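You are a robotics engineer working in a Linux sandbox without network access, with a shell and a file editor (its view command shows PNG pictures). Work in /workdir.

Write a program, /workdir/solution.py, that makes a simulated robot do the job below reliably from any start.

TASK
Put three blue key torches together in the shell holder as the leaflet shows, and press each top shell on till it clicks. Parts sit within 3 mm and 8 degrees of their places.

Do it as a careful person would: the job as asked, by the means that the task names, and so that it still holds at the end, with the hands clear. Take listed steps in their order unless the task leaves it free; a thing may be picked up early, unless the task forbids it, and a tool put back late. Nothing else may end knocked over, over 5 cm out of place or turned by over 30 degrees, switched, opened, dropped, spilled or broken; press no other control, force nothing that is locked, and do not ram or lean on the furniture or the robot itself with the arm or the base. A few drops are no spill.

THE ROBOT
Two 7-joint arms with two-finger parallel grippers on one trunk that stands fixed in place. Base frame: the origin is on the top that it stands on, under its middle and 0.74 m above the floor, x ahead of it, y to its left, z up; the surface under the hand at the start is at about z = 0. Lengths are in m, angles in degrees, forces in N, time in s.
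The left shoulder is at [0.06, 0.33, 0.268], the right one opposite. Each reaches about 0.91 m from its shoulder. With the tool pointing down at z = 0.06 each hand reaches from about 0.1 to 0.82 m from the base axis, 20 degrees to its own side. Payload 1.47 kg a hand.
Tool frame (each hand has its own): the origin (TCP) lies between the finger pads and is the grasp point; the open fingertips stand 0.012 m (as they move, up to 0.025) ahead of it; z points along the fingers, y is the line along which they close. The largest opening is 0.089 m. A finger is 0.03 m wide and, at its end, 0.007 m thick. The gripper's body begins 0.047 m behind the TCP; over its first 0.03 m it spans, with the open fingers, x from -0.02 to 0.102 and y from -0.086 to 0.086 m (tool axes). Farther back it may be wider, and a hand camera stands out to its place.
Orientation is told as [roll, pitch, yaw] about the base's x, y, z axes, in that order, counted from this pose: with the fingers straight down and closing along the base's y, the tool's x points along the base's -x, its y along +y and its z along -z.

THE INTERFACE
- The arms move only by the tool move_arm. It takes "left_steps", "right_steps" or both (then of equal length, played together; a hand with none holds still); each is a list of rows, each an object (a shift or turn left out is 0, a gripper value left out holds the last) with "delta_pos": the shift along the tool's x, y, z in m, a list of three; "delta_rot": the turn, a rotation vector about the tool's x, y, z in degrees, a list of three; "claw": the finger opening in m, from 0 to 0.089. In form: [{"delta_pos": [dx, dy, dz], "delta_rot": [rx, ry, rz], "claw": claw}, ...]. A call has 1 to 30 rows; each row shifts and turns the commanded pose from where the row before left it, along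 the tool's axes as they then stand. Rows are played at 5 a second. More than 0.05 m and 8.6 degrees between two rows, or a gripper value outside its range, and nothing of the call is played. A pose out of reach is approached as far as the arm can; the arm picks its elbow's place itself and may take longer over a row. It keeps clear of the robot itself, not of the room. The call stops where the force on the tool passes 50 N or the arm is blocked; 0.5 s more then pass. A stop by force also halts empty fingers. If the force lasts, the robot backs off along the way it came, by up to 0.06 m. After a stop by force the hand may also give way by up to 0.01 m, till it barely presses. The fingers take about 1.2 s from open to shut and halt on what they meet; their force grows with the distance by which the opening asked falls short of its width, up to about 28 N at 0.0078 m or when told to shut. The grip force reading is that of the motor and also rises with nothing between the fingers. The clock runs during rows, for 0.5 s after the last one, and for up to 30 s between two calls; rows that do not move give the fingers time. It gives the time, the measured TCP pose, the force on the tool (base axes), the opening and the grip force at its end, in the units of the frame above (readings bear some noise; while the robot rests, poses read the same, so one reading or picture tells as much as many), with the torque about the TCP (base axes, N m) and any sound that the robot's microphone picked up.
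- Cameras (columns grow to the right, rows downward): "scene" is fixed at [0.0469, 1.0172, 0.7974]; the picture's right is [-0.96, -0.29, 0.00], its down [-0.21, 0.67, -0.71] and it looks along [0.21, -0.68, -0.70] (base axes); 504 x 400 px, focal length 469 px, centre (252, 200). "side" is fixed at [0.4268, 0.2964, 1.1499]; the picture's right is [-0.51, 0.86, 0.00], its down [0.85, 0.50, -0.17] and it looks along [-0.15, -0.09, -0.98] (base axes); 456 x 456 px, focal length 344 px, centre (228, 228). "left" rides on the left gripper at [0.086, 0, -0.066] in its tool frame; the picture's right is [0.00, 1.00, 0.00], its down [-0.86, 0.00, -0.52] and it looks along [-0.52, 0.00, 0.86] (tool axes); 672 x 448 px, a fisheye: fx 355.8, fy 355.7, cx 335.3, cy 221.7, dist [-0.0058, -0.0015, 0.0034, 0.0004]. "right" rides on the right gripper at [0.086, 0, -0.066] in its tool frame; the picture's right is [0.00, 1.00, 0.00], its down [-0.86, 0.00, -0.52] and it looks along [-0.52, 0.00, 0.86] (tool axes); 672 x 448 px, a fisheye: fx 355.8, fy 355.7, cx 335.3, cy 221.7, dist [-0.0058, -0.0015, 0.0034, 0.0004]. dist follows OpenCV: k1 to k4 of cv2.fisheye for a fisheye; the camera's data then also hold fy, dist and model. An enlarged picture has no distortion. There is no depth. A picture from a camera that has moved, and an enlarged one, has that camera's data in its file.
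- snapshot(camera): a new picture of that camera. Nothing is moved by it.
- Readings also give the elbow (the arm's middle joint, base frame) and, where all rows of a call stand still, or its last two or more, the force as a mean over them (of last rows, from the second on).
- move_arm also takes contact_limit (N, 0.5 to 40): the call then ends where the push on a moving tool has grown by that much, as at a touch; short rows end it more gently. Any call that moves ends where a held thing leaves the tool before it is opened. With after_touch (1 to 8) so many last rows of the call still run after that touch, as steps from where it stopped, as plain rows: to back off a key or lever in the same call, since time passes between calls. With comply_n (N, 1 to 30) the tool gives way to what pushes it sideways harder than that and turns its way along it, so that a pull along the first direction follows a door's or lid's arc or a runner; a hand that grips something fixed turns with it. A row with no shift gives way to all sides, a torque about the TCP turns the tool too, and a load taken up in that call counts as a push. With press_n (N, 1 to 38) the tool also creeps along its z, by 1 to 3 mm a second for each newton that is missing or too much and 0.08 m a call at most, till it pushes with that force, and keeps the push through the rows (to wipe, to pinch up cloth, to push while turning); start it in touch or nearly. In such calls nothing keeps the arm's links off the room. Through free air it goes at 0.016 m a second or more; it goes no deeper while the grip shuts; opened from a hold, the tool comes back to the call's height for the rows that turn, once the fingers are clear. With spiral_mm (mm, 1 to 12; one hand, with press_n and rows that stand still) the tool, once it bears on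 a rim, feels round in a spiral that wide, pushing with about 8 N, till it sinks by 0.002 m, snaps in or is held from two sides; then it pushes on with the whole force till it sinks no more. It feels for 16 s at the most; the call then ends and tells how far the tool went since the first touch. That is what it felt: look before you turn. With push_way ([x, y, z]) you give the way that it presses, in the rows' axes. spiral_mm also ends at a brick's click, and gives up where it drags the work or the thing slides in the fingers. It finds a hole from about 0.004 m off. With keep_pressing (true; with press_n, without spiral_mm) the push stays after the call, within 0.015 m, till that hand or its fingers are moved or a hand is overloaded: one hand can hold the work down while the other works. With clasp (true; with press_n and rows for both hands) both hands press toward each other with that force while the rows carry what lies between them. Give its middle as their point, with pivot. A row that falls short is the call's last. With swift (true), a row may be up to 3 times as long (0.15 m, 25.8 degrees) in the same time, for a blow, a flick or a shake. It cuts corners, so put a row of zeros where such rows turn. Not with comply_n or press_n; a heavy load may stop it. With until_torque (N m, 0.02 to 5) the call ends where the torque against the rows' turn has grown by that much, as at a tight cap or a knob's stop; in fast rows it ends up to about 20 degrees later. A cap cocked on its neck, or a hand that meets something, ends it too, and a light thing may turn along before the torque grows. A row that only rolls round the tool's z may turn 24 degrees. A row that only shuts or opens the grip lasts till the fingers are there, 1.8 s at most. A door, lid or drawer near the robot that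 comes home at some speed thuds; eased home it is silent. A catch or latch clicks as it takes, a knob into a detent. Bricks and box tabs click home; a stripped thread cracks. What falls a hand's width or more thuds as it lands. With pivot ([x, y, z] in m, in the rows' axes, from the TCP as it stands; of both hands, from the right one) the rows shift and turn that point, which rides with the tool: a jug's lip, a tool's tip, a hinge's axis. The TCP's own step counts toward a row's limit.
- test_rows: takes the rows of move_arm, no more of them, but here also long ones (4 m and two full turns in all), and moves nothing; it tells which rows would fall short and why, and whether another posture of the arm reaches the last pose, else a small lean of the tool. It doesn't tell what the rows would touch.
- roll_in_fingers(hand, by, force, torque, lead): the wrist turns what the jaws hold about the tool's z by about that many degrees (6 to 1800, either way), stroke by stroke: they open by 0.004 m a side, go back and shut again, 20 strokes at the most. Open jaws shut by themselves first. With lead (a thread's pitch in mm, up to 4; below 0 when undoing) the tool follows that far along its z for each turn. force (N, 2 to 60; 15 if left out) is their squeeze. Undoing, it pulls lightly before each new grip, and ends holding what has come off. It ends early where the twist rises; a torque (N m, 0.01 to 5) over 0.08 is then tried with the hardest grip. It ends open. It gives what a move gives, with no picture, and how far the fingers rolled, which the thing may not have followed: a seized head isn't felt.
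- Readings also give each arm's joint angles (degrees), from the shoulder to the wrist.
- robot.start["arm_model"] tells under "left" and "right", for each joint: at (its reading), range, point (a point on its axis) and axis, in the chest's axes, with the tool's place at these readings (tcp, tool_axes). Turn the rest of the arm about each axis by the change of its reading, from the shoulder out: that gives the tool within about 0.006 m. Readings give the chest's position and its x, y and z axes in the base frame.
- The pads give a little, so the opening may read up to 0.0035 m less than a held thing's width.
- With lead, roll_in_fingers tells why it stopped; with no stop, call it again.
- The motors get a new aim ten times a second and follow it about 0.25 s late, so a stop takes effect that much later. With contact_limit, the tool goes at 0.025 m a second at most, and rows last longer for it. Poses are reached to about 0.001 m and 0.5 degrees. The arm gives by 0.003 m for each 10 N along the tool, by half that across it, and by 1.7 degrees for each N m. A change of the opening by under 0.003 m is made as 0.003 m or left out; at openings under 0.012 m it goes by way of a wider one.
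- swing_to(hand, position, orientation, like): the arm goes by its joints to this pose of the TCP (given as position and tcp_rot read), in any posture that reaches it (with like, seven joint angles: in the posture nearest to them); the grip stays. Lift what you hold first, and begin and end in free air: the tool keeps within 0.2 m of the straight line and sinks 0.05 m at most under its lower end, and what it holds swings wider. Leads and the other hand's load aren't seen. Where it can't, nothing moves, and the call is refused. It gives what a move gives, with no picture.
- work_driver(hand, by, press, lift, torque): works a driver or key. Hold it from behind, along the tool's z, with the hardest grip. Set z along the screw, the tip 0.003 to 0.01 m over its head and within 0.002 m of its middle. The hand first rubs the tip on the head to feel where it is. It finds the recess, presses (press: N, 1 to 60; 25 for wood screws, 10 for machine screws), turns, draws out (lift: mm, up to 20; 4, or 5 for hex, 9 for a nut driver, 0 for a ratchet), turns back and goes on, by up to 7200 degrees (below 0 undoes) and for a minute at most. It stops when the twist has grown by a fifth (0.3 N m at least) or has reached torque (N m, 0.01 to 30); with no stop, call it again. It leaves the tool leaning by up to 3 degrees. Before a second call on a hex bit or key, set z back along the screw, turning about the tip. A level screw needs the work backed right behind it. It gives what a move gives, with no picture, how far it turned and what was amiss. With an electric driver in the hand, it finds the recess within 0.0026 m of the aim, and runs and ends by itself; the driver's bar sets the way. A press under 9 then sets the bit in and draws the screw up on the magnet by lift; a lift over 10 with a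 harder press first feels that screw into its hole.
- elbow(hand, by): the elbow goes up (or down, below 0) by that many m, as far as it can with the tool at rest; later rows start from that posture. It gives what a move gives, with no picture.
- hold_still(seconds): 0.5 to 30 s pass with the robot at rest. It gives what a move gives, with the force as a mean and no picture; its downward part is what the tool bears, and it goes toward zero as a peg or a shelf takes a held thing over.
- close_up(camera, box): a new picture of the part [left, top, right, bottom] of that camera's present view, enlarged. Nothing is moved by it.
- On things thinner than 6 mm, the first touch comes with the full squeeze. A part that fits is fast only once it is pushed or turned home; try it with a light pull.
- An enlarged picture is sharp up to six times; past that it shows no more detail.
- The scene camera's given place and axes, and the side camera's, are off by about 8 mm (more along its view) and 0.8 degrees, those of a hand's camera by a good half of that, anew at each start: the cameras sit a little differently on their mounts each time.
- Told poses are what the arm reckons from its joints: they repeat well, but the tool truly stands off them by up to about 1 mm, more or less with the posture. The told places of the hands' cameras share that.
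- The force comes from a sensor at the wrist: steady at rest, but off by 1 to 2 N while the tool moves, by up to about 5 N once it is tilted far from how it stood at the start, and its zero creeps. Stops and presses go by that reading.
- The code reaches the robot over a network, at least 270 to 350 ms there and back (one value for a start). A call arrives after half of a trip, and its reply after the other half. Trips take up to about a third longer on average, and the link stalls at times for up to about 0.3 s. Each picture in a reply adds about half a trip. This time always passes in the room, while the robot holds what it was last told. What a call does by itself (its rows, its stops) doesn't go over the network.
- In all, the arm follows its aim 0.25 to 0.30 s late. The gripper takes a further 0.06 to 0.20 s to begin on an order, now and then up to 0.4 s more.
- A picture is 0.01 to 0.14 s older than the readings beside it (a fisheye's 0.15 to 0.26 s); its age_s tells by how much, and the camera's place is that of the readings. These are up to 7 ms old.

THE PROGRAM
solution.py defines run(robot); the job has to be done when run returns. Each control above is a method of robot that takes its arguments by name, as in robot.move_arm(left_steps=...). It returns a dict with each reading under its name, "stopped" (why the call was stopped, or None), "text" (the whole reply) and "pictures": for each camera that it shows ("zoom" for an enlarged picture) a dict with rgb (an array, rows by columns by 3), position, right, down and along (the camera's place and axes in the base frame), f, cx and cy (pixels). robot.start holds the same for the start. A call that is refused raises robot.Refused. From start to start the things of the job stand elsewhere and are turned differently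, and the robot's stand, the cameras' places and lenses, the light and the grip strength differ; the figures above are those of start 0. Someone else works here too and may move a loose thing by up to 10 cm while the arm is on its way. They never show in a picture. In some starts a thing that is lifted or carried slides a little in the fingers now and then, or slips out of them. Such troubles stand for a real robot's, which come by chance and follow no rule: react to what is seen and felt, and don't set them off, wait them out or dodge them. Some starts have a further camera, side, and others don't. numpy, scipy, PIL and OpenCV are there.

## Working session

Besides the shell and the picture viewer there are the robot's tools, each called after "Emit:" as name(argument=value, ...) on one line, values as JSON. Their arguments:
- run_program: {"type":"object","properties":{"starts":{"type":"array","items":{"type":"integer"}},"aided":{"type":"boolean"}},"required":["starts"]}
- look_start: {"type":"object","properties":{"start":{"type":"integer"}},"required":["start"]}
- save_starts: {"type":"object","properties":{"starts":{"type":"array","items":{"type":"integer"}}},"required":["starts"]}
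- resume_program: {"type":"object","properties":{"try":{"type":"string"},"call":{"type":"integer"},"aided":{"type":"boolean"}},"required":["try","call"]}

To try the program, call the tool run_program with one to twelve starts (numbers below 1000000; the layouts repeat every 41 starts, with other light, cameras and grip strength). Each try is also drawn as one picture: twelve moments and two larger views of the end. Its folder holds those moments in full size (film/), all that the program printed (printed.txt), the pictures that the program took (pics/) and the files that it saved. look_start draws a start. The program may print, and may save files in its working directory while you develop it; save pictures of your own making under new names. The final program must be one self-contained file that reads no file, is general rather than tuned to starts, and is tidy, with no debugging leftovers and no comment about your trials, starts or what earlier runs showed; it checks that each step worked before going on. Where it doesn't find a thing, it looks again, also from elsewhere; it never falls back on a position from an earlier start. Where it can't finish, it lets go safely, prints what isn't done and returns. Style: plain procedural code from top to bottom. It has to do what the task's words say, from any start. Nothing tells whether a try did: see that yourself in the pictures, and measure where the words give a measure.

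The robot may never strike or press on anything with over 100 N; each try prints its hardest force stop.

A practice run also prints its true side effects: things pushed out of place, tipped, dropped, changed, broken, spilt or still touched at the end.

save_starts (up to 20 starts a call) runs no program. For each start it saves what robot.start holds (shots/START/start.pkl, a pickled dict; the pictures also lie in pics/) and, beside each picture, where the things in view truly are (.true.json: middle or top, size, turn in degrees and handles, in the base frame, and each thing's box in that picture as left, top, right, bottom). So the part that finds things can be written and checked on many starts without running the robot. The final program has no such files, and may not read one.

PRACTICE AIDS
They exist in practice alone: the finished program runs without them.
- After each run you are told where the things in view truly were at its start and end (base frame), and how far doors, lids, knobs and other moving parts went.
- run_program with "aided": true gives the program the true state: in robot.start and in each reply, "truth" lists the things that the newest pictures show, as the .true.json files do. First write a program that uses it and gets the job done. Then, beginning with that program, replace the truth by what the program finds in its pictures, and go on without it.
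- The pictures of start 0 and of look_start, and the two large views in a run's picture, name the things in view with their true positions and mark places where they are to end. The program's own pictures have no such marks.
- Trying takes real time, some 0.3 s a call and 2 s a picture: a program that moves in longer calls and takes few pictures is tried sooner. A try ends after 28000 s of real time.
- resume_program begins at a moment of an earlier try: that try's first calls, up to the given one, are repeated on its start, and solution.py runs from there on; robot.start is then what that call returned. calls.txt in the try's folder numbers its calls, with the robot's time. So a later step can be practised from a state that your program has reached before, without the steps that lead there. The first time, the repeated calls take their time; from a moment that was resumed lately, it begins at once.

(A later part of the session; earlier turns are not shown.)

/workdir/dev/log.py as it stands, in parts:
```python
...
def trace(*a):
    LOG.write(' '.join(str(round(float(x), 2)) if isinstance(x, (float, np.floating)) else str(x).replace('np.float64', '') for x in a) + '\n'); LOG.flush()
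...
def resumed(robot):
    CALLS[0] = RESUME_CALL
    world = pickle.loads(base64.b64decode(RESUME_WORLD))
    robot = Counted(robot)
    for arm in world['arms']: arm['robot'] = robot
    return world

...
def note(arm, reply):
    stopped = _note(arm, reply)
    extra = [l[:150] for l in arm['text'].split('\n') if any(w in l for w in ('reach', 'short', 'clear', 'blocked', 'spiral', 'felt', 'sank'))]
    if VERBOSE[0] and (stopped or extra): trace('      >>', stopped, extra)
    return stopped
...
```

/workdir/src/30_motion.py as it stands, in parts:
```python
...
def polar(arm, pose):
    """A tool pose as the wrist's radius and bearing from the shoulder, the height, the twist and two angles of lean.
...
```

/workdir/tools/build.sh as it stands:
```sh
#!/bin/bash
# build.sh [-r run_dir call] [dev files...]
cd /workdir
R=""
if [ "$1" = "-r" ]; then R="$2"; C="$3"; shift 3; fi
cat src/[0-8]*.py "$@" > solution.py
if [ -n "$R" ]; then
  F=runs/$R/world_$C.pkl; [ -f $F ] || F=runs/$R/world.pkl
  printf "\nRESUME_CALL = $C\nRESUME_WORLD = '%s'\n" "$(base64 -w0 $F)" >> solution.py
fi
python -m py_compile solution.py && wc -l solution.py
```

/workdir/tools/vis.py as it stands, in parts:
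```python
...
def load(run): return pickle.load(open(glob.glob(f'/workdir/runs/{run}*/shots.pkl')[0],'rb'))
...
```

```bash
cd /workdir; for s in 47 48 49 50 51 52 53; do echo "== $s"; grep -n -E "unwind|FELL|SWING|>>|STOP FAILED" runs/057_start$s/log.txt | cut -c1-330; done
```

```text
== 47
4:  unwind right None [-5.9, 53.4, 60.3, 91.6, -17.4, 71.6, -108.2] [605.09  37.   102.2  305.04  -0.    31.  ]
59:  unwind left None [-148.7, -52.4, 110.8, 107.2, 56.4, 63.3, 98.6] [539.24  25.58  70.95 313.87   0.17  -0.41]
68:      >> stopped in row 9 (left hand): the force on the tool changed by as much as was asked; the commanded pose now lies on the row's line, as far along as the tool got []
80:      >> stopped in row 18 (left hand): the held thing left the tool; the commanded pose is now the measured one []
81:  FELL SHORT left [385.27 -36.05  79.52 216.24   0.04   0.1 ] [0.3, -0.3, 26.9, 144.9, 0.1, 35.5, 26.3] ((59.57582922977156), (1.0629340892793073)) stopped in row 18 (left hand): the held thing left the tool; the commanded pose is now the measured one
93:  unwind left None [56.6, 13.8, -34.9, 129.2, -10.8, 48.2, -145.1] [460.72 -24.4   80.34  29.51  17.58   0.  ]
99:      >> stopped in row 8 (left hand): the force on the tool changed by as much as was asked; the commanded pose now lies on the row's line, as far along as the tool got []
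113:      >> stopped in row 9 (left hand): the force on the tool changed by as much as was asked; the commanded pose now lies on the row's line, as far along as the tool got []
122:      >> None ['right hand out of reach, approached as far as the arm can: row 7 (row 7: joint 1 at its end (1 is at the shoulder); short by 0.014 m and 3.0 degrees)']
123:  unwind right fell short [175.2, -73.2, -91.0, 102.6, -73.8, 85.1, -93.3] [576.42  72.67  70.87 330.79  -0.1    0.23]
132:      >> stopped in row 10 (right hand): the force on the tool changed by as much as was asked; the commanded pose now lies on the row's line, as far along as the tool got []
148:      >> stopped in row 8 (left hand): the force on the tool changed by as much as was asked; the commanded pose now lies on the row's line, as far along as the tool got []
164:      >> stopped in row 4 (left hand): the force on the tool changed by as much as was asked; the commanded pose now lies on the row's line, as far along as the tool got []
167:      >> stopped in row 10 (left hand): it sank and bears again, or is held from two sides; the commanded pose is now the measured one ['stopped in row 10 (left hand): it sank and bears again, or is held from two sides; the commanded pose is now the measured one']
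179:  unwind left None [-33.6, -0.8, -47.5, 151.6, 11.0, 76.1, -172.6] [335.19  81.4   77.42  13.85  -0.42  48.  ]
182:      >> stopped in row 5 (left hand): the force on the tool changed by as much as was asked; the commanded pose now lies on the row's line, as far along as the tool got []
186:      >> stopped in row 8 (left hand): the force on the tool changed by as much as was asked; the commanded pose now lies on the row's line, as far along as the tool got []
203:      >> stopped in row 7 (right hand): the force on the tool changed by as much as was asked; the commanded pose now lies on the row's line, as far along as the tool got []
219:      >> stopped in row 6 (right hand): the force on the tool changed by as much as was asked; the commanded pose now lies on the row's line, as far along as the tool got []
236:      >> stopped in row 8 (right hand): the force on the tool changed by as much as was asked; the commanded pose now lies on the row's line, as far along as the tool got []
253:      >> stopped in row 9 (right hand): the force on the tool changed by as much as was asked; the commanded pose now lies on the row's line, as far along as the tool got []
263:      >> None ['left hand out of reach, approached as far as the arm can: row 11 (row 11: joint 6, 7 at its end (1 is at the shoulder); short by 0.016 m and 7.0 degre']
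264:  unwind left fell short [65.1, -61.5, -73.5, 109.3, 122.1, -94.7, -175.2] [457.21  12.71  74.41  22.53  -0.83  -0.07]
265:      >> None ['left hand out of reach, approached as far as the arm can: row 1 (row 1: joint 6, 7 at its end (1 is at the shoulder); short by 0.012 m and 0.0 degrees']
266:      >> None ['left hand out of reach, approached as far as the arm can: row 1 (row 1: joint 6, 7 at its end (1 is at the shoulder); short by 0.015 m and 7.0 degrees']
267:  FELL SHORT left [457.21  12.71  74.41  22.53  -0.83  -0.07] [63.5, -59.1, -71.5, 109.9, 125.0, -94.5, -175.6] ((372.7812016367047), (149.25596605380724)) fell short
270:  unwind left None [124.4, -61.6, -106.3, 98.4, 117.4, -70.9, -110.6] [457.21  12.71  74.41 202.53   0.83   0.07]
279:      >> stopped in row 6 (left hand): the force on the tool changed by as much as was asked; the commanded pose now lies on the row's line, as far along as the tool got []
289:  unwind left None [13.5, -48.8, -67.8, 166.5, -29.8, 58.8, -105.5] [266.49  46.3   78.48  46.04   0.71  24.  ]
292:      >> stopped in row 4 (left hand): the force on the tool changed by as much as was asked; the commanded pose now lies on the row's line, as far along as the tool got []
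296:      >> stopped in row 9 (left hand): the force on the tool changed by as much as was asked; the commanded pose now lies on the row's line, as far along as the tool got []
302:  unwind right None [-103.9, -57.6, 171.3, 55.5, 7.9, 67.7, 22.9] [695.81  71.56  74.12 153.63  -0.     0.  ]
305:      >> stopped in row 6 (right hand): the force on the tool changed by as much as was asked; the commanded pose now lies on the row's line, as far along as the tool got []
312:      >> stopped in row 6 (right hand): the force on the tool changed by as much as was asked; the commanded pose now lies on the row's line, as far along as the tool got []
324:      >> stopped in row 6 (right hand): the force on the tool changed by as much as was asked; the commanded pose now lies on the row's line, as far along as the tool got []
328:      >> stopped in row 10 (right hand): the force on the tool changed by as much as was asked; the commanded pose now lies on the row's line, as far along as the tool got []
336:      >> stopped in row 6 (right hand): the force on the tool changed by as much as was asked; the commanded pose now lies on the row's line, as far along as the tool got []
343:      >> stopped in row 7 (right hand): the force on the tool changed by as much as was asked; the commanded pose now lies on the row's line, as far along as the tool got []
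361:      >> stopped in row 6 (right hand): the force on the tool changed by as much as was asked; the commanded pose now lies on the row's line, as far along as the tool got []
380:      >> stopped in row 7 (right hand): the force on the tool changed by as much as was asked; the commanded pose now lies on the row's line, as far along as the tool got []
399:      >> stopped in row 6 (right hand): the force on the tool changed by as much as was asked; the commanded pose now lies on the row's line, as far along as the tool got []
417:      >> stopped in row 7 (right hand): the force on the tool changed by as much as was asked; the commanded pose now lies on the row's line, as far along as the tool got []
424:      >> stopped in row 5 (right hand): the force on the tool changed by as much as was asked; the commanded pose now lies on the row's line, as far along as the tool got []
430:      >> stopped in row 8 (right hand): the force on the tool changed by as much as was asked; the commanded pose now lies on the row's line, as far along as the tool got []
443:      >> stopped in row 6 (right hand): the force on the tool changed by as much as was asked; the commanded pose now lies on the row's line, as far along as the tool got []
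450:      >> stopped in row 5 (right hand): the force on the tool changed by as much as was asked; the commanded pose now lies on the row's line, as far along as the tool got []
456:      >> stopped in row 8 (right hand): the force on the tool changed by as much as was asked; the commanded pose now lies on the row's line, as far along as the tool got []
463:  unwind left None [21.4, 33.1, 62.0, 120.3, -22.5, 69.6, 32.7] [491.79 -78.25  75.35 192.87  -0.31 -24.  ]
466:      >> stopped in row 5 (left hand): the force on the tool changed by as much as was asked; the commanded pose now lies on the row's line, as far along as the tool got []
470:      >> stopped in row 9 (left hand): the force on the tool changed by as much as was asked; the commanded pose now lies on the row's line, as far along as the tool got []
481:  unwind right None [16.5, 44.8, 66.1, 113.1, -50.5, 57.4, -118.0] [520.03  74.3   70.74 330.89   0.    -0.  ]
484:      >> stopped in row 6 (right hand): the force on the tool changed by as much as was asked; the commanded pose now lies on the row's line, as far along as the tool got []
491:      >> stopped in row 5 (right hand): the force on the tool changed by as much as was asked; the commanded pose now lies on the row's line, as far along as the tool got []
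497:      >> stopped in row 9 (right hand): the force on the tool changed by as much as was asked; the commanded pose now lies on the row's line, as far along as the tool got []
== 48
14:  unwind left None [-22.5, 40.9, 77.5, 119.0, -47.0, 60.6, 32.5] [487.6  -46.36 113.62 180.01   0.     0.  ]
70:      >> stopped in row 9 (right hand): the force on the tool changed by as much as was asked; the commanded pose now lies on the row's line, as far along as the tool got []
86:      >> stopped in row 9 (left hand): the force on the tool changed by as much as was asked; the commanded pose now lies on the row's line, as far along as the tool got []
102:      >> stopped in row 9 (left hand): the force on the tool changed by as much as was asked; the commanded pose now lies on the row's line, as far along as the tool got []
118:      >> stopped in row 8 (left hand): the force on the tool changed by as much as was asked; the commanded pose now lies on the row's line, as far along as the tool got []
134:      >> stopped in row 8 (left hand): the force on the tool changed by as much as was asked; the commanded pose now lies on the row's line, as far along as the tool got []
150:      >> stopped in row 7 (left hand): the force on the tool changed by as much as was asked; the commanded pose now lies on the row's line, as far along as the tool got []
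166:      >> stopped in row 8 (left hand): the force on the tool changed by as much as was asked; the commanded pose now lies on the row's line, as far along as the tool got []
183:      >> stopped in row 8 (left hand): the force on the tool changed by as much as was asked; the commanded pose now lies on the row's line, as far along as the tool got []
197:      >> stopped in row 9 (left hand): the force on the tool changed by as much as was asked; the commanded pose now lies on the row's line, as far along as the tool got []
211:      >> stopped in row 8 (left hand): the force on the tool changed by as much as was asked; the commanded pose now lies on the row's line, as far along as the tool got []
222:      >> stopped in row 6 (left hand): the force on the tool changed by as much as was asked; the commanded pose now lies on the row's line, as far along as the tool got []
229:      >> stopped in row 5 (left hand): the force on the tool changed by as much as was asked; the commanded pose now lies on the row's line, as far along as the tool got []
241:      >> stopped in row 6 (left hand): the force on the tool changed by as much as was asked; the commanded pose now lies on the row's line, as far along as the tool got []
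248:      >> stopped in row 4 (left hand): the force on the tool changed by as much as was asked; the commanded pose now lies on the row's line, as far along as the tool got []
252:  unwind left None [-25.4, 3.4, 62.9, 137.5, -4.3, 40.9, 2.5] [420.18 -37.55 104.85 179.57   0.     0.  ]
261:      >> stopped in row 4 (left hand): the force on the tool changed by as much as was asked; the commanded pose now lies on the row's line, as far along as the tool got []
265:      >> stopped in row 9 (left hand): the force on the tool changed by as much as was asked; the commanded pose now lies on the row's line, as far along as the tool got []
273:      >> stopped in row 6 (left hand): the force on the tool changed by as much as was asked; the commanded pose now lies on the row's line, as far along as the tool got []
280:      >> stopped in row 6 (left hand): the force on the tool changed by as much as was asked; the commanded pose now lies on the row's line, as far along as the tool got []
298:      >> stopped in row 5 (left hand): the force on the tool changed by as much as was asked; the commanded pose now lies on the row's line, as far along as the tool got []
317:      >> stopped in row 6 (left hand): the force on the tool changed by as much as was asked; the commanded pose now lies on the row's line, as far along as the tool got []
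336:      >> stopped in row 7 (left hand): the force on the tool changed by as much as was asked; the commanded pose now lies on the row's line, as far along as the tool got []
354:      >> stopped in row 6 (left hand): the force on the tool changed by as much as was asked; the commanded pose now lies on the row's line, as far along as the tool got []
361:      >> stopped in row 2 (left hand): the force on the tool changed by as much as was asked; the commanded pose now lies on the row's line, as far along as the tool got []
369:      >> stopped in row 5 (left hand): the force on the tool changed by as much as was asked; the commanded pose now lies on the row's line, as far along as the tool got []
372:      >> stopped in row 8 (left hand): the held thing left the tool; the commanded pose is now the measured one []
376:      >> stopped in row 8 (left hand): the force on the tool changed by as much as was asked; the commanded pose now lies on the row's line, as far along as the tool got []
389:      >> stopped in row 7 (left hand): the force on the tool changed by as much as was asked; the commanded pose now lies on the row's line, as far along as the tool got []
396:      >> stopped in row 5 (left hand): the force on the tool changed by as much as was asked; the commanded pose now lies on the row's line, as far along as the tool got []
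402:      >> stopped in row 8 (left hand): the force on the tool changed by as much as was asked; the commanded pose now lies on the row's line, as far along as the tool got []
413:  unwind left None [18.3, -43.5, 64.5, 165.5, 54.1, 50.5, 101.6] [263.08 -72.63  71.11 320.1    0.19  -0.94]
416:      >> stopped in row 5 (left hand): the force on the tool changed by as much as was asked; the commanded pose now lies on the row's line, as far along as the tool got []
423:      >> stopped in row 6 (left hand): the force on the tool changed by as much as was asked; the commanded pose now lies on the row's line, as far along as the tool got []
429:      >> stopped in row 8 (left hand): the force on the tool changed by as much as was asked; the commanded pose now lies on the row's line, as far along as the tool got []
== 49
3:  unwind right None [172.3, -37.6, -113.1, 113.9, -41.8, 57.3, -39.8] [514.6   51.34 104.03 248.29   0.     0.  ]
< truncated lines 94-261 >
...as was asked; the commanded pose now lies on the row's line, as far along as the tool got []
344:      >> stopped in row 6 (right hand): the force on the tool changed by as much as was asked; the commanded pose now lies on the row's line, as far along as the tool got []
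363:      >> stopped in row 6 (right hand): the force on the tool changed by as much as was asked; the commanded pose now lies on the row's line, as far along as the tool got []
382:      >> stopped in row 6 (right hand): the force on the tool changed by as much as was asked; the commanded pose now lies on the row's line, as far along as the tool got []
400:      >> stopped in row 6 (right hand): the force on the tool changed by as much as was asked; the commanded pose now lies on the row's line, as far along as the tool got []
406:      >> stopped in row 1 (right hand): the force on the tool changed by as much as was asked; the commanded pose now lies on the row's line, as far along as the tool got []
407:      >> stopped in row 2 (right hand): the force on the tool changed by as much as was asked; the commanded pose now lies on the row's line, as far along as the tool got []
411:      >> stopped in row 8 (right hand): the force on the tool changed by as much as was asked; the commanded pose now lies on the row's line, as far along as the tool got []
424:      >> stopped in row 6 (right hand): the force on the tool changed by as much as was asked; the commanded pose now lies on the row's line, as far along as the tool got []
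431:      >> stopped in row 4 (right hand): the force on the tool changed by as much as was asked; the commanded pose now lies on the row's line, as far along as the tool got []
437:      >> stopped in row 6 (right hand): the force on the tool changed by as much as was asked; the commanded pose now lies on the row's line, as far along as the tool got []
446:      >> stopped in row 5 (right hand): the force on the tool changed by as much as was asked; the commanded pose now lies on the row's line, as far along as the tool got []
450:      >> stopped in row 10 (right hand): the force on the tool changed by as much as was asked; the commanded pose now lies on the row's line, as far along as the tool got []
463:      >> stopped in row 6 (right hand): the force on the tool changed by as much as was asked; the commanded pose now lies on the row's line, as far along as the tool got []
470:      >> stopped in row 5 (right hand): the force on the tool changed by as much as was asked; the commanded pose now lies on the row's line, as far along as the tool got []
476:      >> stopped in row 8 (right hand): the force on the tool changed by as much as was asked; the commanded pose now lies on the row's line, as far along as the tool got []
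== 53
4:  unwind right None [-19.1, 46.5, 68.2, 108.7, -16.1, 67.2, -108.3] [542.77  36.38 112.3  306.83  -0.    31.  ]
8:  unwind right None [114.1, 10.2, -40.2, 116.1, -19.0, 75.2, 132.9] [492.38  76.93 184.62  51.46   0.    31.  ]
16:  unwind left None [-23.8, -0.2, 70.3, 137.7, 0.6, 42.6, -0.7] [415.45 -46.53 114.11 179.97   0.     0.  ]
68:      >> stopped in row 10 (left hand): the force on the tool changed by as much as was asked; the commanded pose now lies on the row's line, as far along as the tool got []
76:      >> None ['right hand out of reach, approached as far as the arm can: row 9 (row 9: the arm would meet the other arm; short by 0.03 m and 0.0 degrees)']
77:  unwind right fell short [102.5, 48.3, -42.9, 85.9, 36.4, 60.6, -110.3] [686.5   71.21  70.85 269.96  -0.04   0.31]
86:      >> stopped in row 9 (right hand): the force on the tool changed by as much as was asked; the commanded pose now lies on the row's line, as far along as the tool got []
102:      >> stopped in row 10 (left hand): the force on the tool changed by as much as was asked; the commanded pose now lies on the row's line, as far along as the tool got []
118:      >> stopped in row 7 (left hand): the force on the tool changed by as much as was asked; the commanded pose now lies on the row's line, as far along as the tool got []
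134:      >> stopped in row 7 (left hand): the force on the tool changed by as much as was asked; the commanded pose now lies on the row's line, as far along as the tool got []
151:      >> stopped in row 8 (left hand): the force on the tool changed by as much as was asked; the commanded pose now lies on the row's line, as far along as the tool got []
168:      >> stopped in row 8 (left hand): the force on the tool changed by as much as was asked; the commanded pose now lies on the row's line, as far along as the tool got []
177:  unwind left None [35.0, -45.4, 37.8, 175.9, 21.1, 53.2, 120.1] [221.1  -64.97  76.08 317.61   0.6   12.  ]
183:      >> stopped in row 9 (left hand): the force on the tool changed by as much as was asked; the commanded pose now lies on the row's line, as far along as the tool got []
189:  unwind right None [42.8, 31.1, 34.3, 105.9, -11.3, 60.6, 36.5] [556.82  72.21  76.15 152.83   0.   -14.04]
198:      >> stopped in row 7 (right hand): the force on the tool changed by as much as was asked; the commanded pose now lies on the row's line, as far along as the tool got []
209:      >> stopped in row 4 (right hand): the force on the tool changed by as much as was asked; the commanded pose now lies on the row's line, as far along as the tool got []
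213:      >> stopped in row 9 (right hand): the force on the tool changed by as much as was asked; the commanded pose now lies on the row's line, as far along as the tool got []
219:  unwind right None [19.6, 6.0, 55.7, 142.0, -33.6, 35.4, 102.9] [396.77  79.37  76.15 100.67  -0.    14.04]
228:      >> stopped in row 8 (right hand): the force on the tool changed by as much as was asked; the commanded pose now lies on the row's line, as far along as the tool got []
237:  unwind left None [46.0, -61.2, -72.9, 160.9, -47.4, 85.8, 38.5] [275.38  21.53  78.69 174.51   1.4  -24.  ]
240:      >> stopped in row 5 (left hand): the force on the tool changed by as much as was asked; the commanded pose now lies on the row's line, as far along as the tool got []
244:      >> stopped in row 9 (left hand): the force on the tool changed by as much as was asked; the commanded pose now lies on the row's line, as far along as the tool got []
252:      >> stopped in row 5 (left hand): the force on the tool changed by as much as was asked; the commanded pose now lies on the row's line, as far along as the tool got []
259:      >> stopped in row 5 (left hand): the force on the tool changed by as much as was asked; the commanded pose now lies on the row's line, as far along as the tool got []
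270:  unwind right None [173.6, -45.9, -118.0, 106.0, -47.9, 58.7, -88.0] [549.2   45.52  74.09 298.35   0.     0.  ]
273:      >> stopped in row 5 (right hand): the force on the tool changed by as much as was asked; the commanded pose now lies on the row's line, as far along as the tool got []
277:      >> stopped in row 10 (right hand): the force on the tool changed by as much as was asked; the commanded pose now lies on the row's line, as far along as the tool got []
285:      >> stopped in row 7 (right hand): the force on the tool changed by as much as was asked; the commanded pose now lies on the row's line, as far along as the tool got []
292:      >> stopped in row 5 (right hand): the force on the tool changed by as much as was asked; the commanded pose now lies on the row's line, as far along as the tool got []
312:  unwind right None [161.4, -101.8, -109.8, 143.5, -136.2, 33.0, 28.0] [303.94  73.22  75.56 219.31  -0.26  58.  ]
314:      >> None ["right hand out of reach, approached as far as the arm can: row 8 (row 8: the arm would meet the robot's body; short by 0.004 m and 0.0 degrees)"]
316:      >> stopped in row 6 (right hand): the force on the tool changed by as much as was asked; the commanded pose now lies on the row's line, as far along as the tool got []
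320:      >> stopped in row 10 (right hand): the force on the tool changed by as much as was asked; the commanded pose now lies on the row's line, as far along as the tool got []
326:  unwind right None [110.5, 19.9, -34.3, 123.0, 16.6, 41.8, -25.0] [488.55  76.99  74.12 193.05  -0.    -0.  ]
332:      >> stopped in row 5 (right hand): the force on the tool changed by as much as was asked; the commanded pose now lies on the row's line, as far along as the tool got []
339:      >> stopped in row 5 (right hand): the force on the tool changed by as much as was asked; the commanded pose now lies on the row's line, as far along as the tool got []
357:      >> stopped in row 6 (right hand): the force on the tool changed by as much as was asked; the commanded pose now lies on the row's line, as far along as the tool got []
376:      >> stopped in row 6 (right hand): the force on the tool changed by as much as was asked; the commanded pose now lies on the row's line, as far along as the tool got []
395:      >> stopped in row 7 (right hand): the force on the tool changed by as much as was asked; the commanded pose now lies on the row's line, as far along as the tool got []
413:      >> stopped in row 7 (right hand): the force on the tool changed by as much as was asked; the commanded pose now lies on the row's line, as far along as the tool got []
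420:      >> stopped in row 5 (right hand): the force on the tool changed by as much as was asked; the commanded pose now lies on the row's line, as far along as the tool got []
426:      >> stopped in row 7 (right hand): the force on the tool changed by as much as was asked; the commanded pose now lies on the row's line, as far along as the tool got []
439:      >> stopped in row 6 (right hand): the force on the tool changed by as much as was asked; the commanded pose now lies on the row's line, as far along as the tool got []
446:      >> stopped in row 6 (right hand): the force on the tool changed by as much as was asked; the commanded pose now lies on the row's line, as far along as the tool got []
452:      >> stopped in row 8 (right hand): the force on the tool changed by as much as was asked; the commanded pose now lies on the row's line, as far along as the tool got []
460:      >> stopped in row 5 (right hand): the force on the tool changed by as much as was asked; the commanded pose now lies on the row's line, as far along as the tool got []
463:      >> stopped in row 6 (right hand): the held thing left the tool; the commanded pose is now the measured one []
464:  FELL SHORT right [237.67  27.94  75.45 242.1    0.   -12.58] [34.2, -32.7, -12.3, 172.7, -24.5, 47.5, -48.0] ((0.5020437166561201), (0.3450117736733897)) stopped in row 6 (right hand): the held thing left the tool; the commanded pose is now the measured one
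473:      >> stopped in row 7 (right hand): the force on the tool changed by as much as was asked; the commanded pose now lies on the row's line, as far along as the tool got []
476:      >> stopped in row 6 (right hand): the held thing left the tool; the commanded pose is now the measured one []
485:      >> stopped in row 8 (right hand): the force on the tool changed by as much as was asked; the commanded pose now lies on the row's line, as far along as the tool got []
488:      >> stopped in row 21 (right hand): the held thing left the tool; the commanded pose is now the measured one []
511:      >> stopped in row 17 (left hand): the force on the tool changed by as much as was asked; the commanded pose now lies on the row's line, as far along as the tool got []
513:  STOP FAILED
515:      >> stopped in row 17 (left hand): the force on the tool changed by as much as was asked; the commanded pose now lies on the row's line, as far along as the tool got []
517:  STOP FAILED
519:      >> stopped in row 17 (left hand): the force on the tool changed by as much as was asked; the commanded pose now lies on the row's line, as far along as the tool got []
521:  STOP FAILED
523:      >> stopped in row 14 (left hand): the force on the tool changed by as much as was asked; the commanded pose now lies on the row's line, as far along as the tool got []
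525:  STOP FAILED
527:      >> stopped in row 4 (left hand): the force on the tool changed by as much as was asked; the commanded pose now lies on the row's line, as far along as the tool got []
553:      >> stopped in row 10 (left hand): the arm was blocked (hand on something outside); the commanded pose is now the measured one ['stopped in row 10 (left hand): the arm was blocked (hand on something outside); the commanded pose is now the measured one']
554:      >> stopped in row 5 (left hand): the arm was blocked (hand on something outside); the commanded pose is now the measured one ['stopped in row 5 (left hand): the arm was blocked (hand on something outside); the commanded pose is now the measured one']
556:  STOP FAILED
557:      >> stopped in row 7 (left hand): the arm was blocked; the commanded pose is now the measured one ['stopped in row 7 (left hand): the arm was blocked; the commanded pose is now the measured one']
558:      >> stopped in row 3 (left hand): the arm was blocked (hand on something outside); the commanded pose is now the measured one ['stopped in row 3 (left hand): the arm was blocked (hand on something outside); the commanded pose is now the measured one']
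560:  STOP FAILED
562:      >> stopped in row 10 (left hand): the force on the tool changed by as much as was asked; the commanded pose now lies on the row's line, as far along as the tool got []
576:      >> stopped in row 12 (left hand): the force on the tool changed by as much as was asked; the commanded pose now lies on the row's line, as far along as the tool got []
590:  unwind left None [-11.0, -76.7, -26.2, 170.6, -40.2, 57.2, 29.3] [157.46  40.02 245.42 179.58  -0.    31.  ]
602:      >> stopped in row 6 (left hand): the force on the tool changed by as much as was asked; the commanded pose now lies on the row's line, as far along as the tool got []
605:      >> stopped in row 21 (left hand): the held thing left the tool; the commanded pose is now the measured one []
606:  FELL SHORT left [345.8  -21.52  72.62  21.56   0.11   0.05] [-26.2, -11.9, 9.6, 159.0, 3.9, 32.8, 11.0] ((220.6941885852552), (148.9373352930216)) stopped in row 21 (left hand): the held thing left the tool; the commanded pose is now the measured one
620:      >> stopped in row 6 (left hand): the force on the tool changed by as much as was asked; the commanded pose now lies on the row's line, as far along as the tool got []
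627:      >> stopped in row 5 (left hand): the force on the tool changed by as much as was asked; the commanded pose now lies on the row's line, as far along as the tool got []
633:      >> stopped in row 8 (left hand): the force on the tool changed by as much as was asked; the commanded pose now lies on the row's line, as far along as the tool got []
```

```bash
cd /workdir; cat tools/odd.sh; sed -n 254,271p runs/057_start47/log.txt | grep -v "as much as" | cut -c1-200; for s in 50 52; do echo "== $s"; grep -n -E "unwind|FELL|SWING|>>|STOP FAILED" runs/057_start$s/log.txt | grep -v "as much as" | cut -c1-210; done
```

```text
#!/bin/bash
# odd.sh run_prefix : unusual lines of each log
for d in /workdir/runs/$1_start*; do echo "== $(basename $d) $(cat $d/printed.txt | head -5 | cut -c1-200 | tr '\n' ' ')"; grep -n "STUCK\|FAILED\|LOST\|BAD\|MISPL\|NO WAY\|GIVING\|SHORT\|SEARCH\|hunt\|REFUSED" $d/log.txt | sed 's/  */ /g; s/\[ /[/g' | cut -c1-150 | head -${2:-14}; done
    lower -3 [-0.01  0.26  0.45] [-0.23 -0.27 -0.07] [ 0.2 -0.4  1.1] 27.4
  left reflector 0.45 spare 1.35 nudge (0, 0)
  opened 32.3 [ 0.12 -0.35  0.65]
[83]   nest 2 [-0.22  0.84 -0.71 -0.11 -0.08 -1.02] 0.7
  check cell module [ 0.98  0.35 -1.07  0.16 -0.35  0.2 ] 0.88 
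  check reflector [ 0.59  0.2  -1.07 -2.73  0.04 -0.93] 0.72 
=== saved at call 345 cpu 108.55
   asked left [457.21  12.71  27.2   22.53  -0.83  -0.07] 11.9 23.9 1.21 left hand would fall short: row 6, 7, 8, 9, 10, 11, 12, 13, 14, 15, 16, 17, 18, 19, 20, 21, 22 (row 6: joint 6, 7 at its end (1
button to 0 left price 1.21 
      >> None ['left hand out of reach, approached as far as the arm can: row 11 (row 11: joint 6, 7 at its end (1 is at the shoulder); short by 0.016 m and 7.0 degre']
  unwind left fell short [65.1, -61.5, -73.5, 109.3, 122.1, -94.7, -175.2] [457.21  12.71  74.41  22.53  -0.83  -0.07]
      >> None ['left hand out of reach, approached as far as the arm can: row 1 (row 1: joint 6, 7 at its end (1 is at the shoulder); short by 0.012 m and 0.0 degrees']
      >> None ['left hand out of reach, approached as far as the arm can: row 1 (row 1: joint 6, 7 at its end (1 is at the shoulder); short by 0.015 m and 7.0 degrees']
  FELL SHORT left [457.21  12.71  74.41  22.53  -0.83  -0.07] [63.5, -59.1, -71.5, 109.9, 125.0, -94.5, -175.6] ((372.7812016367047), (149.25596605380724)) fell short
=== saved at call 353 cpu 108.65
button to 2 left price 1.01 
  unwind left None [124.4, -61.6, -106.3, 98.4, 117.4, -70.9, -110.6] [457.21  12.71  74.41 202.53   0.83   0.07]
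[84]   look button left [ 498.38  418.3     1.62    0.46    0.47 -144.37] moved [-0.35  1.74  1.52 -1.06  0.37  0.39] [0.76, 0.76, 0.43]
== 50
4:  unwind right None [3.2, 60.1, 65.4, 84.9, -24.1, 76.6, -103.7] [621.12  45.67 107.88 304.6   -0.    31.  ]
14:  unwind left None [-45.8, -16.3, 99.1, 136.8, -9.8, 59.9, 132.4] [420.4  -56.59 107.1  311.86  -0.    31.  ]
18:  unwind left None [81.6, -20.3, -80.8, 143.8, 4.6, 59.2, -129.9] [385.77   2.04 106.91  46.1    0.    31.  ]
149:  unwind left None [-13.9, -0.1, 25.1, 146.0, 3.0, 34.1, 160.5] [383.02 -10.67  74.77 342.68  -1.49  -0.74]
194:      >> None ['right hand out of reach, approached as far as the arm can: row 3 (row 3: joint 1 at its end (1 is at the shoulder); short by 0.016 m and 1.0 degrees)']
195:  unwind right fell short [175.6, -71.8, -91.3, 104.4, -60.9, 89.4, 65.9] [563.31  71.85  76.22 151.67  -0.17 -13.98]
236:  unwind left None [106.6, -78.2, -100.6, 166.5, -47.8, 52.3, -93.6] [262.76 -32.04  82.45  49.08 -15.53  46.97]
242:      >> stopped in row 28 (left hand): the arm was blocked (forearm on something outside); the commanded pose is now the measured one ['left hand out of reach, approached as far as the arm can: row 27 (row
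243:  FELL SHORT left [ 254.68 -117.31   81.99  291.08  -15.8    47.06] [173.7, -110.0, -93.2, 170.3, -142.6, 145.5, 99.5] ((128.59326366789176), (27.62586540871701)) stopped in row 28 (left hand): the arm was 
244:  STOP FAILED
252:  unwind left None [-59.0, 53.1, 103.8, 159.2, -46.6, 59.4, -90.4] [296.25 -50.91  76.15  50.98  -0.    14.04]
== 52
12:  unwind left None [-27.3, -21.5, 65.5, 146.9, 27.5, 45.7, 46.8] [364.58 -37.5  113.21 247.6    0.     0.  ]
86:  unwind left None [-14.9, 2.6, 64.1, 139.1, -3.4, 39.9, -126.8] [412.08 -49.31  99.35  50.47   0.     0.  ]
309:      >> None ['left hand out of reach, approached as far as the arm can: row 13 (row 13: joint 1, 5 at its end (1 is at the shoulder); short by 0.002 m and 5.0 degre']
310:  unwind left fell short [176.0, -9.7, -169.0, 130.8, -174.8, -18.8, 168.2] [333.16 -29.49  74.12 299.5   -0.    -0.  ]
311:      >> None ['left hand out of reach, approached as far as the arm can: row 5 (row 5: joint 1, 5 at its end (1 is at the shoulder); short by 0.024 m and 4.0 degrees']
312:      >> None ['left hand out of reach, approached as far as the arm can: row 10 (row 10: joint 6, 7 at its end (1 is at the shoulder); short by 0.014 m and 7.0 degre']
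313:  FELL SHORT left [333.16 -29.49  74.12 299.5   -0.    -0.  ] [81.2, 83.4, -107.6, 132.7, -105.8, -94.6, 175.6] ((93.46535221926595), (41.019227710089254)) fell short
316:      >> None ['left hand out of reach, approached as far as the arm can: row 1 (row 1: joint 6, 7 at its end (1 is at the shoulder); short by 0.02 m and 1.0 degrees)']
```

```bash
cd /workdir; cat > /tmp/p.py <<'E'

def run(robot):
    world = resumed(robot)
    for arm in world['arms']:
        note(arm, robot.start); arm['aim'] = arm['pose']
    arm = world['arms'][0]
    trace(arm['joints'], polar(arm, arm['pose']), robot.start['left_elbow'], robot.start['time'])
    for k in range(2):
        reply = robot.elbow(hand='left', by=0.3)
        note(arm, reply)
        trace(arm['joints'], polar(arm, arm['pose']), reply['left_elbow'], reply['time'], reply['text'][:300])
    trace(robot.start['arm_model']['left'] if 'arm_model' in robot.start else None)
E
tools/build.sh -r 057_start47 345 dev/log.py /tmp/p.py; grep -n "saved" runs/057_start52/log.txt | sed -n 1,14p | tr '\n' ' '; sed -n 290,318p runs/057_start52/log.txt | grep -v "as much as" | cut -c1-180
```

```text
1937 solution.py
56:=== saved at call 81 cpu 43.88 72:=== saved at call 102 cpu 49.29 89:=== saved at call 128 cpu 54.59 100:=== saved at call 142 cpu 57.08 116:=== saved at call 162 cpu 62.38 132:=== saved at call 182 cpu 65.26 148:=== saved at call 207 cpu 68.05 160:=== saved at call 222 cpu 68.68 176:=== saved at call 242 cpu 71.35 187:=== saved at call 256 cpu 73.2 204:=== saved at call 276 cpu 78.6 216:=== saved at call 294 cpu 80.37 233:=== saved at call 314 cpu 85.95 239:=== saved at call 320 cpu 94.09   opened 14.1 [-0.86  0.57  0.76]
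[91]   nest 1 [-0.34 -0.81  0.2  -0.16 -0.17 -0.01] 0.71
  check cell module [-0.77  0.72 -1.57  0.26 -0.01 -0.14] 0.77 
  check button [-0.72 -0.45 -0.31 -0.29 -0.26 -0.68] 0.69 
  check reflector [-0.21  0.32 -1.52  0.53 -0.6   0.95] 0.78 
=== saved at call 383 cpu 111.68
button to 2 left price 1.81 relay
[92]   look button left [ 428.14  -40.23    0.58    0.62    2.03 -126.48] moved [-0.16 -0.33  1.12 -1.04  1.19 -0.09] [0.83, 0.83, 0.23]
    lower 5 [-0.33 -0.36  5.3 ] [-0.2  -0.18  0.07] [-0.9  0.3  0.4] 23.9
    lower -9 [-0.63 -0.66 -0.1 ] [-0.2  -0.18  0.07] [-0.8  0.4  1. ] 23.9
  gripped -0.11 12.0 [-0.71  0.44  0.55] [-0.23  0.34 -0.2 ]
    lower 12 [-0.31  4.83 11.84] [-0.05 -0.41 -0.07] [-0.8  0.4  0.3] 12.0
    lower -6 [0.39 2.13 0.24] [-0.15 -0.41 -0.07] [-1.   0.4  0.8] 12.0
  laid button [349.71 182.64   0.39   1.04  -0.1   89.63]
  opened 16.8 [-1.01  0.43  0.4 ]
=== saved at call 399 cpu 112.72
button to 2 left price 1.17 
      >> None ['left hand out of reach, approached as far as the arm can: row 13 (row 13: joint 1, 5 at its end (1 is at the shoulder); short by 0.002 m and 5.0 degre']
  unwind left fell short [176.0, -9.7, -169.0, 130.8, -174.8, -18.8, 168.2] [333.16 -29.49  74.12 299.5   -0.    -0.  ]
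      >> None ['left hand out of reach, approached as far as the arm can: row 5 (row 5: joint 1, 5 at its end (1 is at the shoulder); short by 0.024 m and 4.0 degrees']
      >> None ['left hand out of reach, approached as far as the arm can: row 10 (row 10: joint 6, 7 at its end (1 is at the shoulder); short by 0.014 m and 7.0 degre']
  FELL SHORT left [333.16 -29.49  74.12 299.5   -0.    -0.  ] [81.2, 83.4, -107.6, 132.7, -105.8, -94.6, 175.6] ((93.46535221926595), (41.019227710089254)) fell short
=== saved at call 402 cpu 112.76
button to 2 right price 2.17 
      >> None ['left hand out of reach, approached as far as the arm can: row 1 (row 1: joint 6, 7 at its end (1 is at the shoulder); short by 0.02 m and 1.0 degrees)']
[93]   look button right [350.66 182.66   0.55   0.31  -0.64  89.27] moved [ 2.66 -0.61  0.55 -0.21 -0.61 -0.74] [0.82, 0.82, 0.5]
    lower 5 [0.37 0.22 4.98] [-0.29  0.09  0.17] [ 0.1  0.2 -0.3] 23.5
```

Emit:
resume_program(try="057_start47", call=345)

```text
start 47: the program ran to its end; ended at 762 s after 2 calls; force stops 0; side effects: none; picture: runs/063_start47/film.png
truly, at the start (base frame, m): bottom shell middle [0.603, 0.453, 0.01], turned -4.0 degrees; cell module middle [0.346, 0.348, 0.009], turned 97.0 degrees; lamp reflector middle [0.334, 0.023, 0.011], turned -84.0 degrees; large button middle [0.245, 0.402, 0.004], turned 92.0 degrees; swivel ring middle [0.268, -0.029, 0.013], turned 0.0 degrees; bottom shell middle [0.24, 0.229, 0.01], turned 43.0 degrees; cell module middle [0.139, 0.406, 0.009], turned -85.0 degrees; lamp reflector middle [0.158, 0.084, 0.012], turned -140.0 degrees; large button middle [0.15, 0.2, 0.004], turned -161.0 degrees; swivel ring middle [0.268, -0.085, 0.013], turned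 0.0 degrees; bottom shell middle [0.563, 0.558, 0.01], turned -21.0 degrees; cell module middle [0.24, 0.529, 0.009], turned 58.0 degrees; lamp reflector middle [0.235, 0.11, 0.012], turned 72.0 degrees; large button middle [0.497, 0.418, 0.004], turned -145.0 degrees; swivel ring middle [0.268, -0.141, 0.013], turned 0.0 degrees; top shell middle [0.403, -0.264, 0.008], turned 116.0 degrees
truly, at the end (base frame, m): bottom shell middle [0.385, 0.172, 0.018], turned 1.0 degrees; cell module middle [0.377, 0.087, 0.024], turned 1.0 degrees; lamp reflector middle [0.415, 0.169, 0.024], turned 1.0 degrees; large button middle [0.245, 0.402, 0.004], turned 92.0 degrees; swivel ring middle [0.268, -0.029, 0.013], turned 0.0 degrees; bottom shell middle [0.384, 0.254, 0.018], turned -1.0 degrees; cell module middle [0.377, 0.249, 0.024], turned 0.0 degrees; lamp reflector middle [0.415, 0.251, 0.024], turned -2.0 degrees; large button middle [0.15, 0.2, 0.004], turned -161.0 degrees; swivel ring middle [0.268, -0.085, 0.013], turned 0.0 degrees; bottom shell middle [0.385, 0.093, 0.018], turned 1.0 degrees; cell module middle [0.377, 0.166, 0.024], turned 1.0 degrees; lamp reflector middle [0.416, 0.091, 0.024], turned 1.0 degrees; large button middle [0.497, 0.418, 0.004], turned -145.0 degrees; swivel ring middle [0.268, -0.141, 0.013], turned 0.0 degrees; top shell middle [0.403, -0.264, 0.008], turned 116.0 degrees
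```

```bash
cd /workdir; cat runs/063_start47/log.txt | cut -c1-900; python - <<'E'
import pickle
s=pickle.load(open('/workdir/shots/0/start.pkl','rb'))
print(s['arm_model']['left'])
E
```

```text
[30.4, -40.2, -70.7, 103.2, 142.6, -92.0, -136.3] [331.73  79.96 329.1  180.14  -0.    -0.2 ] [-0.067, 0.4619, 0.5031] 758.5
      >> None ['left hand out of reach, approached as far as the arm can: row 1']
[20.7, -6.4, -94.4, 99.4, 173.6, -80.3, -172.4] [331.75  79.94 329.3  180.26  -0.    -0.2 ] [0.0441, 0.392, 0.5589] 760.4 time: 760.4
left_position: [0.1178, 0.6558, 0.3293]
left_tcp_rot: [0.0, -0.2, -99.8]
left_contact_force: [-0.2, -0.4, 0.1]
left_torque: [0.05, -0.03, 0.0]
left_finger_gap: 0.0186
left_grasp_force: 0.0
left_joint angles: [20.7, -6.4, -94.4, 99.4, 173.6, -80.3, -172.4]
left_elbow: [0.0441, 0.392, 0.55
      >> None ['left hand out of reach, approached as far as the arm can: row 1']
[20.7, -6.5, -94.3, 99.5, 173.5, -80.4, -172.4] [331.98  80.01 329.2  180.19   0.1   -0.3 ] [0.0441, 0.392, 0.5589] 761.6 time: 761.6
left_position: [0.1178, 0.6556, 0.3292]
left_tcp_rot: [0.1, -0.3, -99.8]
left_contact_force: [-0.2, -0.6, 0.5]
left_torque: [0.07, -0.03, -0.01]
left_finger_gap: 0.0186
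left_grasp_force: 0.1
left_joint angles: [20.7, -6.5, -94.3, 99.5, 173.5, -80.4, -172.4]
left_elbow: [0.0441, 0.392, 0.
{'at': [-31.98, -15.5, 9.91, 116.1, 2.64, 79.04, 157.05], 'range': [[-175.0, 175.0], [-116.0, 118.0], [-175.0, 175.0], [-3.0, 181.0], [-175.0, 175.0], [-95.0, 178.0], [-175.0, 175.0]], 'point': [[0.06, 0.33, 0.0], [0.06, 0.33, 0.0], [-0.0064, 0.2885, 0.2824], [0.0406, 0.3073, 0.2962], [0.3653, 0.4406, 0.308], [0.3653, 0.4406, 0.308], [0.4355, 0.4704, 0.2112]], 'axis': [[0.0, 0.0, -1.0], [-0.5296, 0.8483, 0.0], [0.2267, 0.1415, -0.9636], [-0.381, 0.9234, 0.046], [-0.9047, -0.3826, 0.1876], [-0.3894, 0.9211, 0.0007], [-0.0021, -0.0016, 1.0]], 'slides': [False, False, False, False, False, False, False], 'tcp': [0.4358, 0.4706, 0.0614], 'tool_axes': [[-1.0, 0.0005, -0.0021], [0.0005, 1.0, 0.0016], [0.0021, 0.0016, -1.0]]}
{'at': [-34.87, -20.72, 4.78, 121.68, 1.7, 78.95, 149.26], 'range': [[-175.0, 175.0], [-116.0, 118.0], [-175.0, 175.0], [-3.0, 181.0], [-175.0, 175.0], [-95.0, 178.0], [-175.0, 175.0]], 'point': [[0.06, 0.33, 0.0], [0.06, 0.33, 0.0], [-0.025, 0.2707, 0.2741], [0.0176, 0.2951, 0.2926], [0.3205, 0.4725, 0.3031], [0.3205, 0.4725, 0.3031], [0.3859, 0.5113, 0.2062]], 'axis': [[0.0, 0.0, -1.0], [-0.5717, 0.8205, 0.0], [0.2903, 0.2022, -0.9353], [-0.5058, 0.8622, 0.0295], [-0.8438, -0.5015, 0.1912], [-0.5109, 0.8597, 0.0003], [-0.0003, -0.0005, 1.0]], 'slides': [False, False, False, False, False, False, False], 'tcp': [0.3859, 0.5114, 0.0564], 'tool_axes': [[-1.0, 0.0002, -0.0003], [0.0002, 1.0, 0.0005], [0.0003, 0.0005, -1.0]]}
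```

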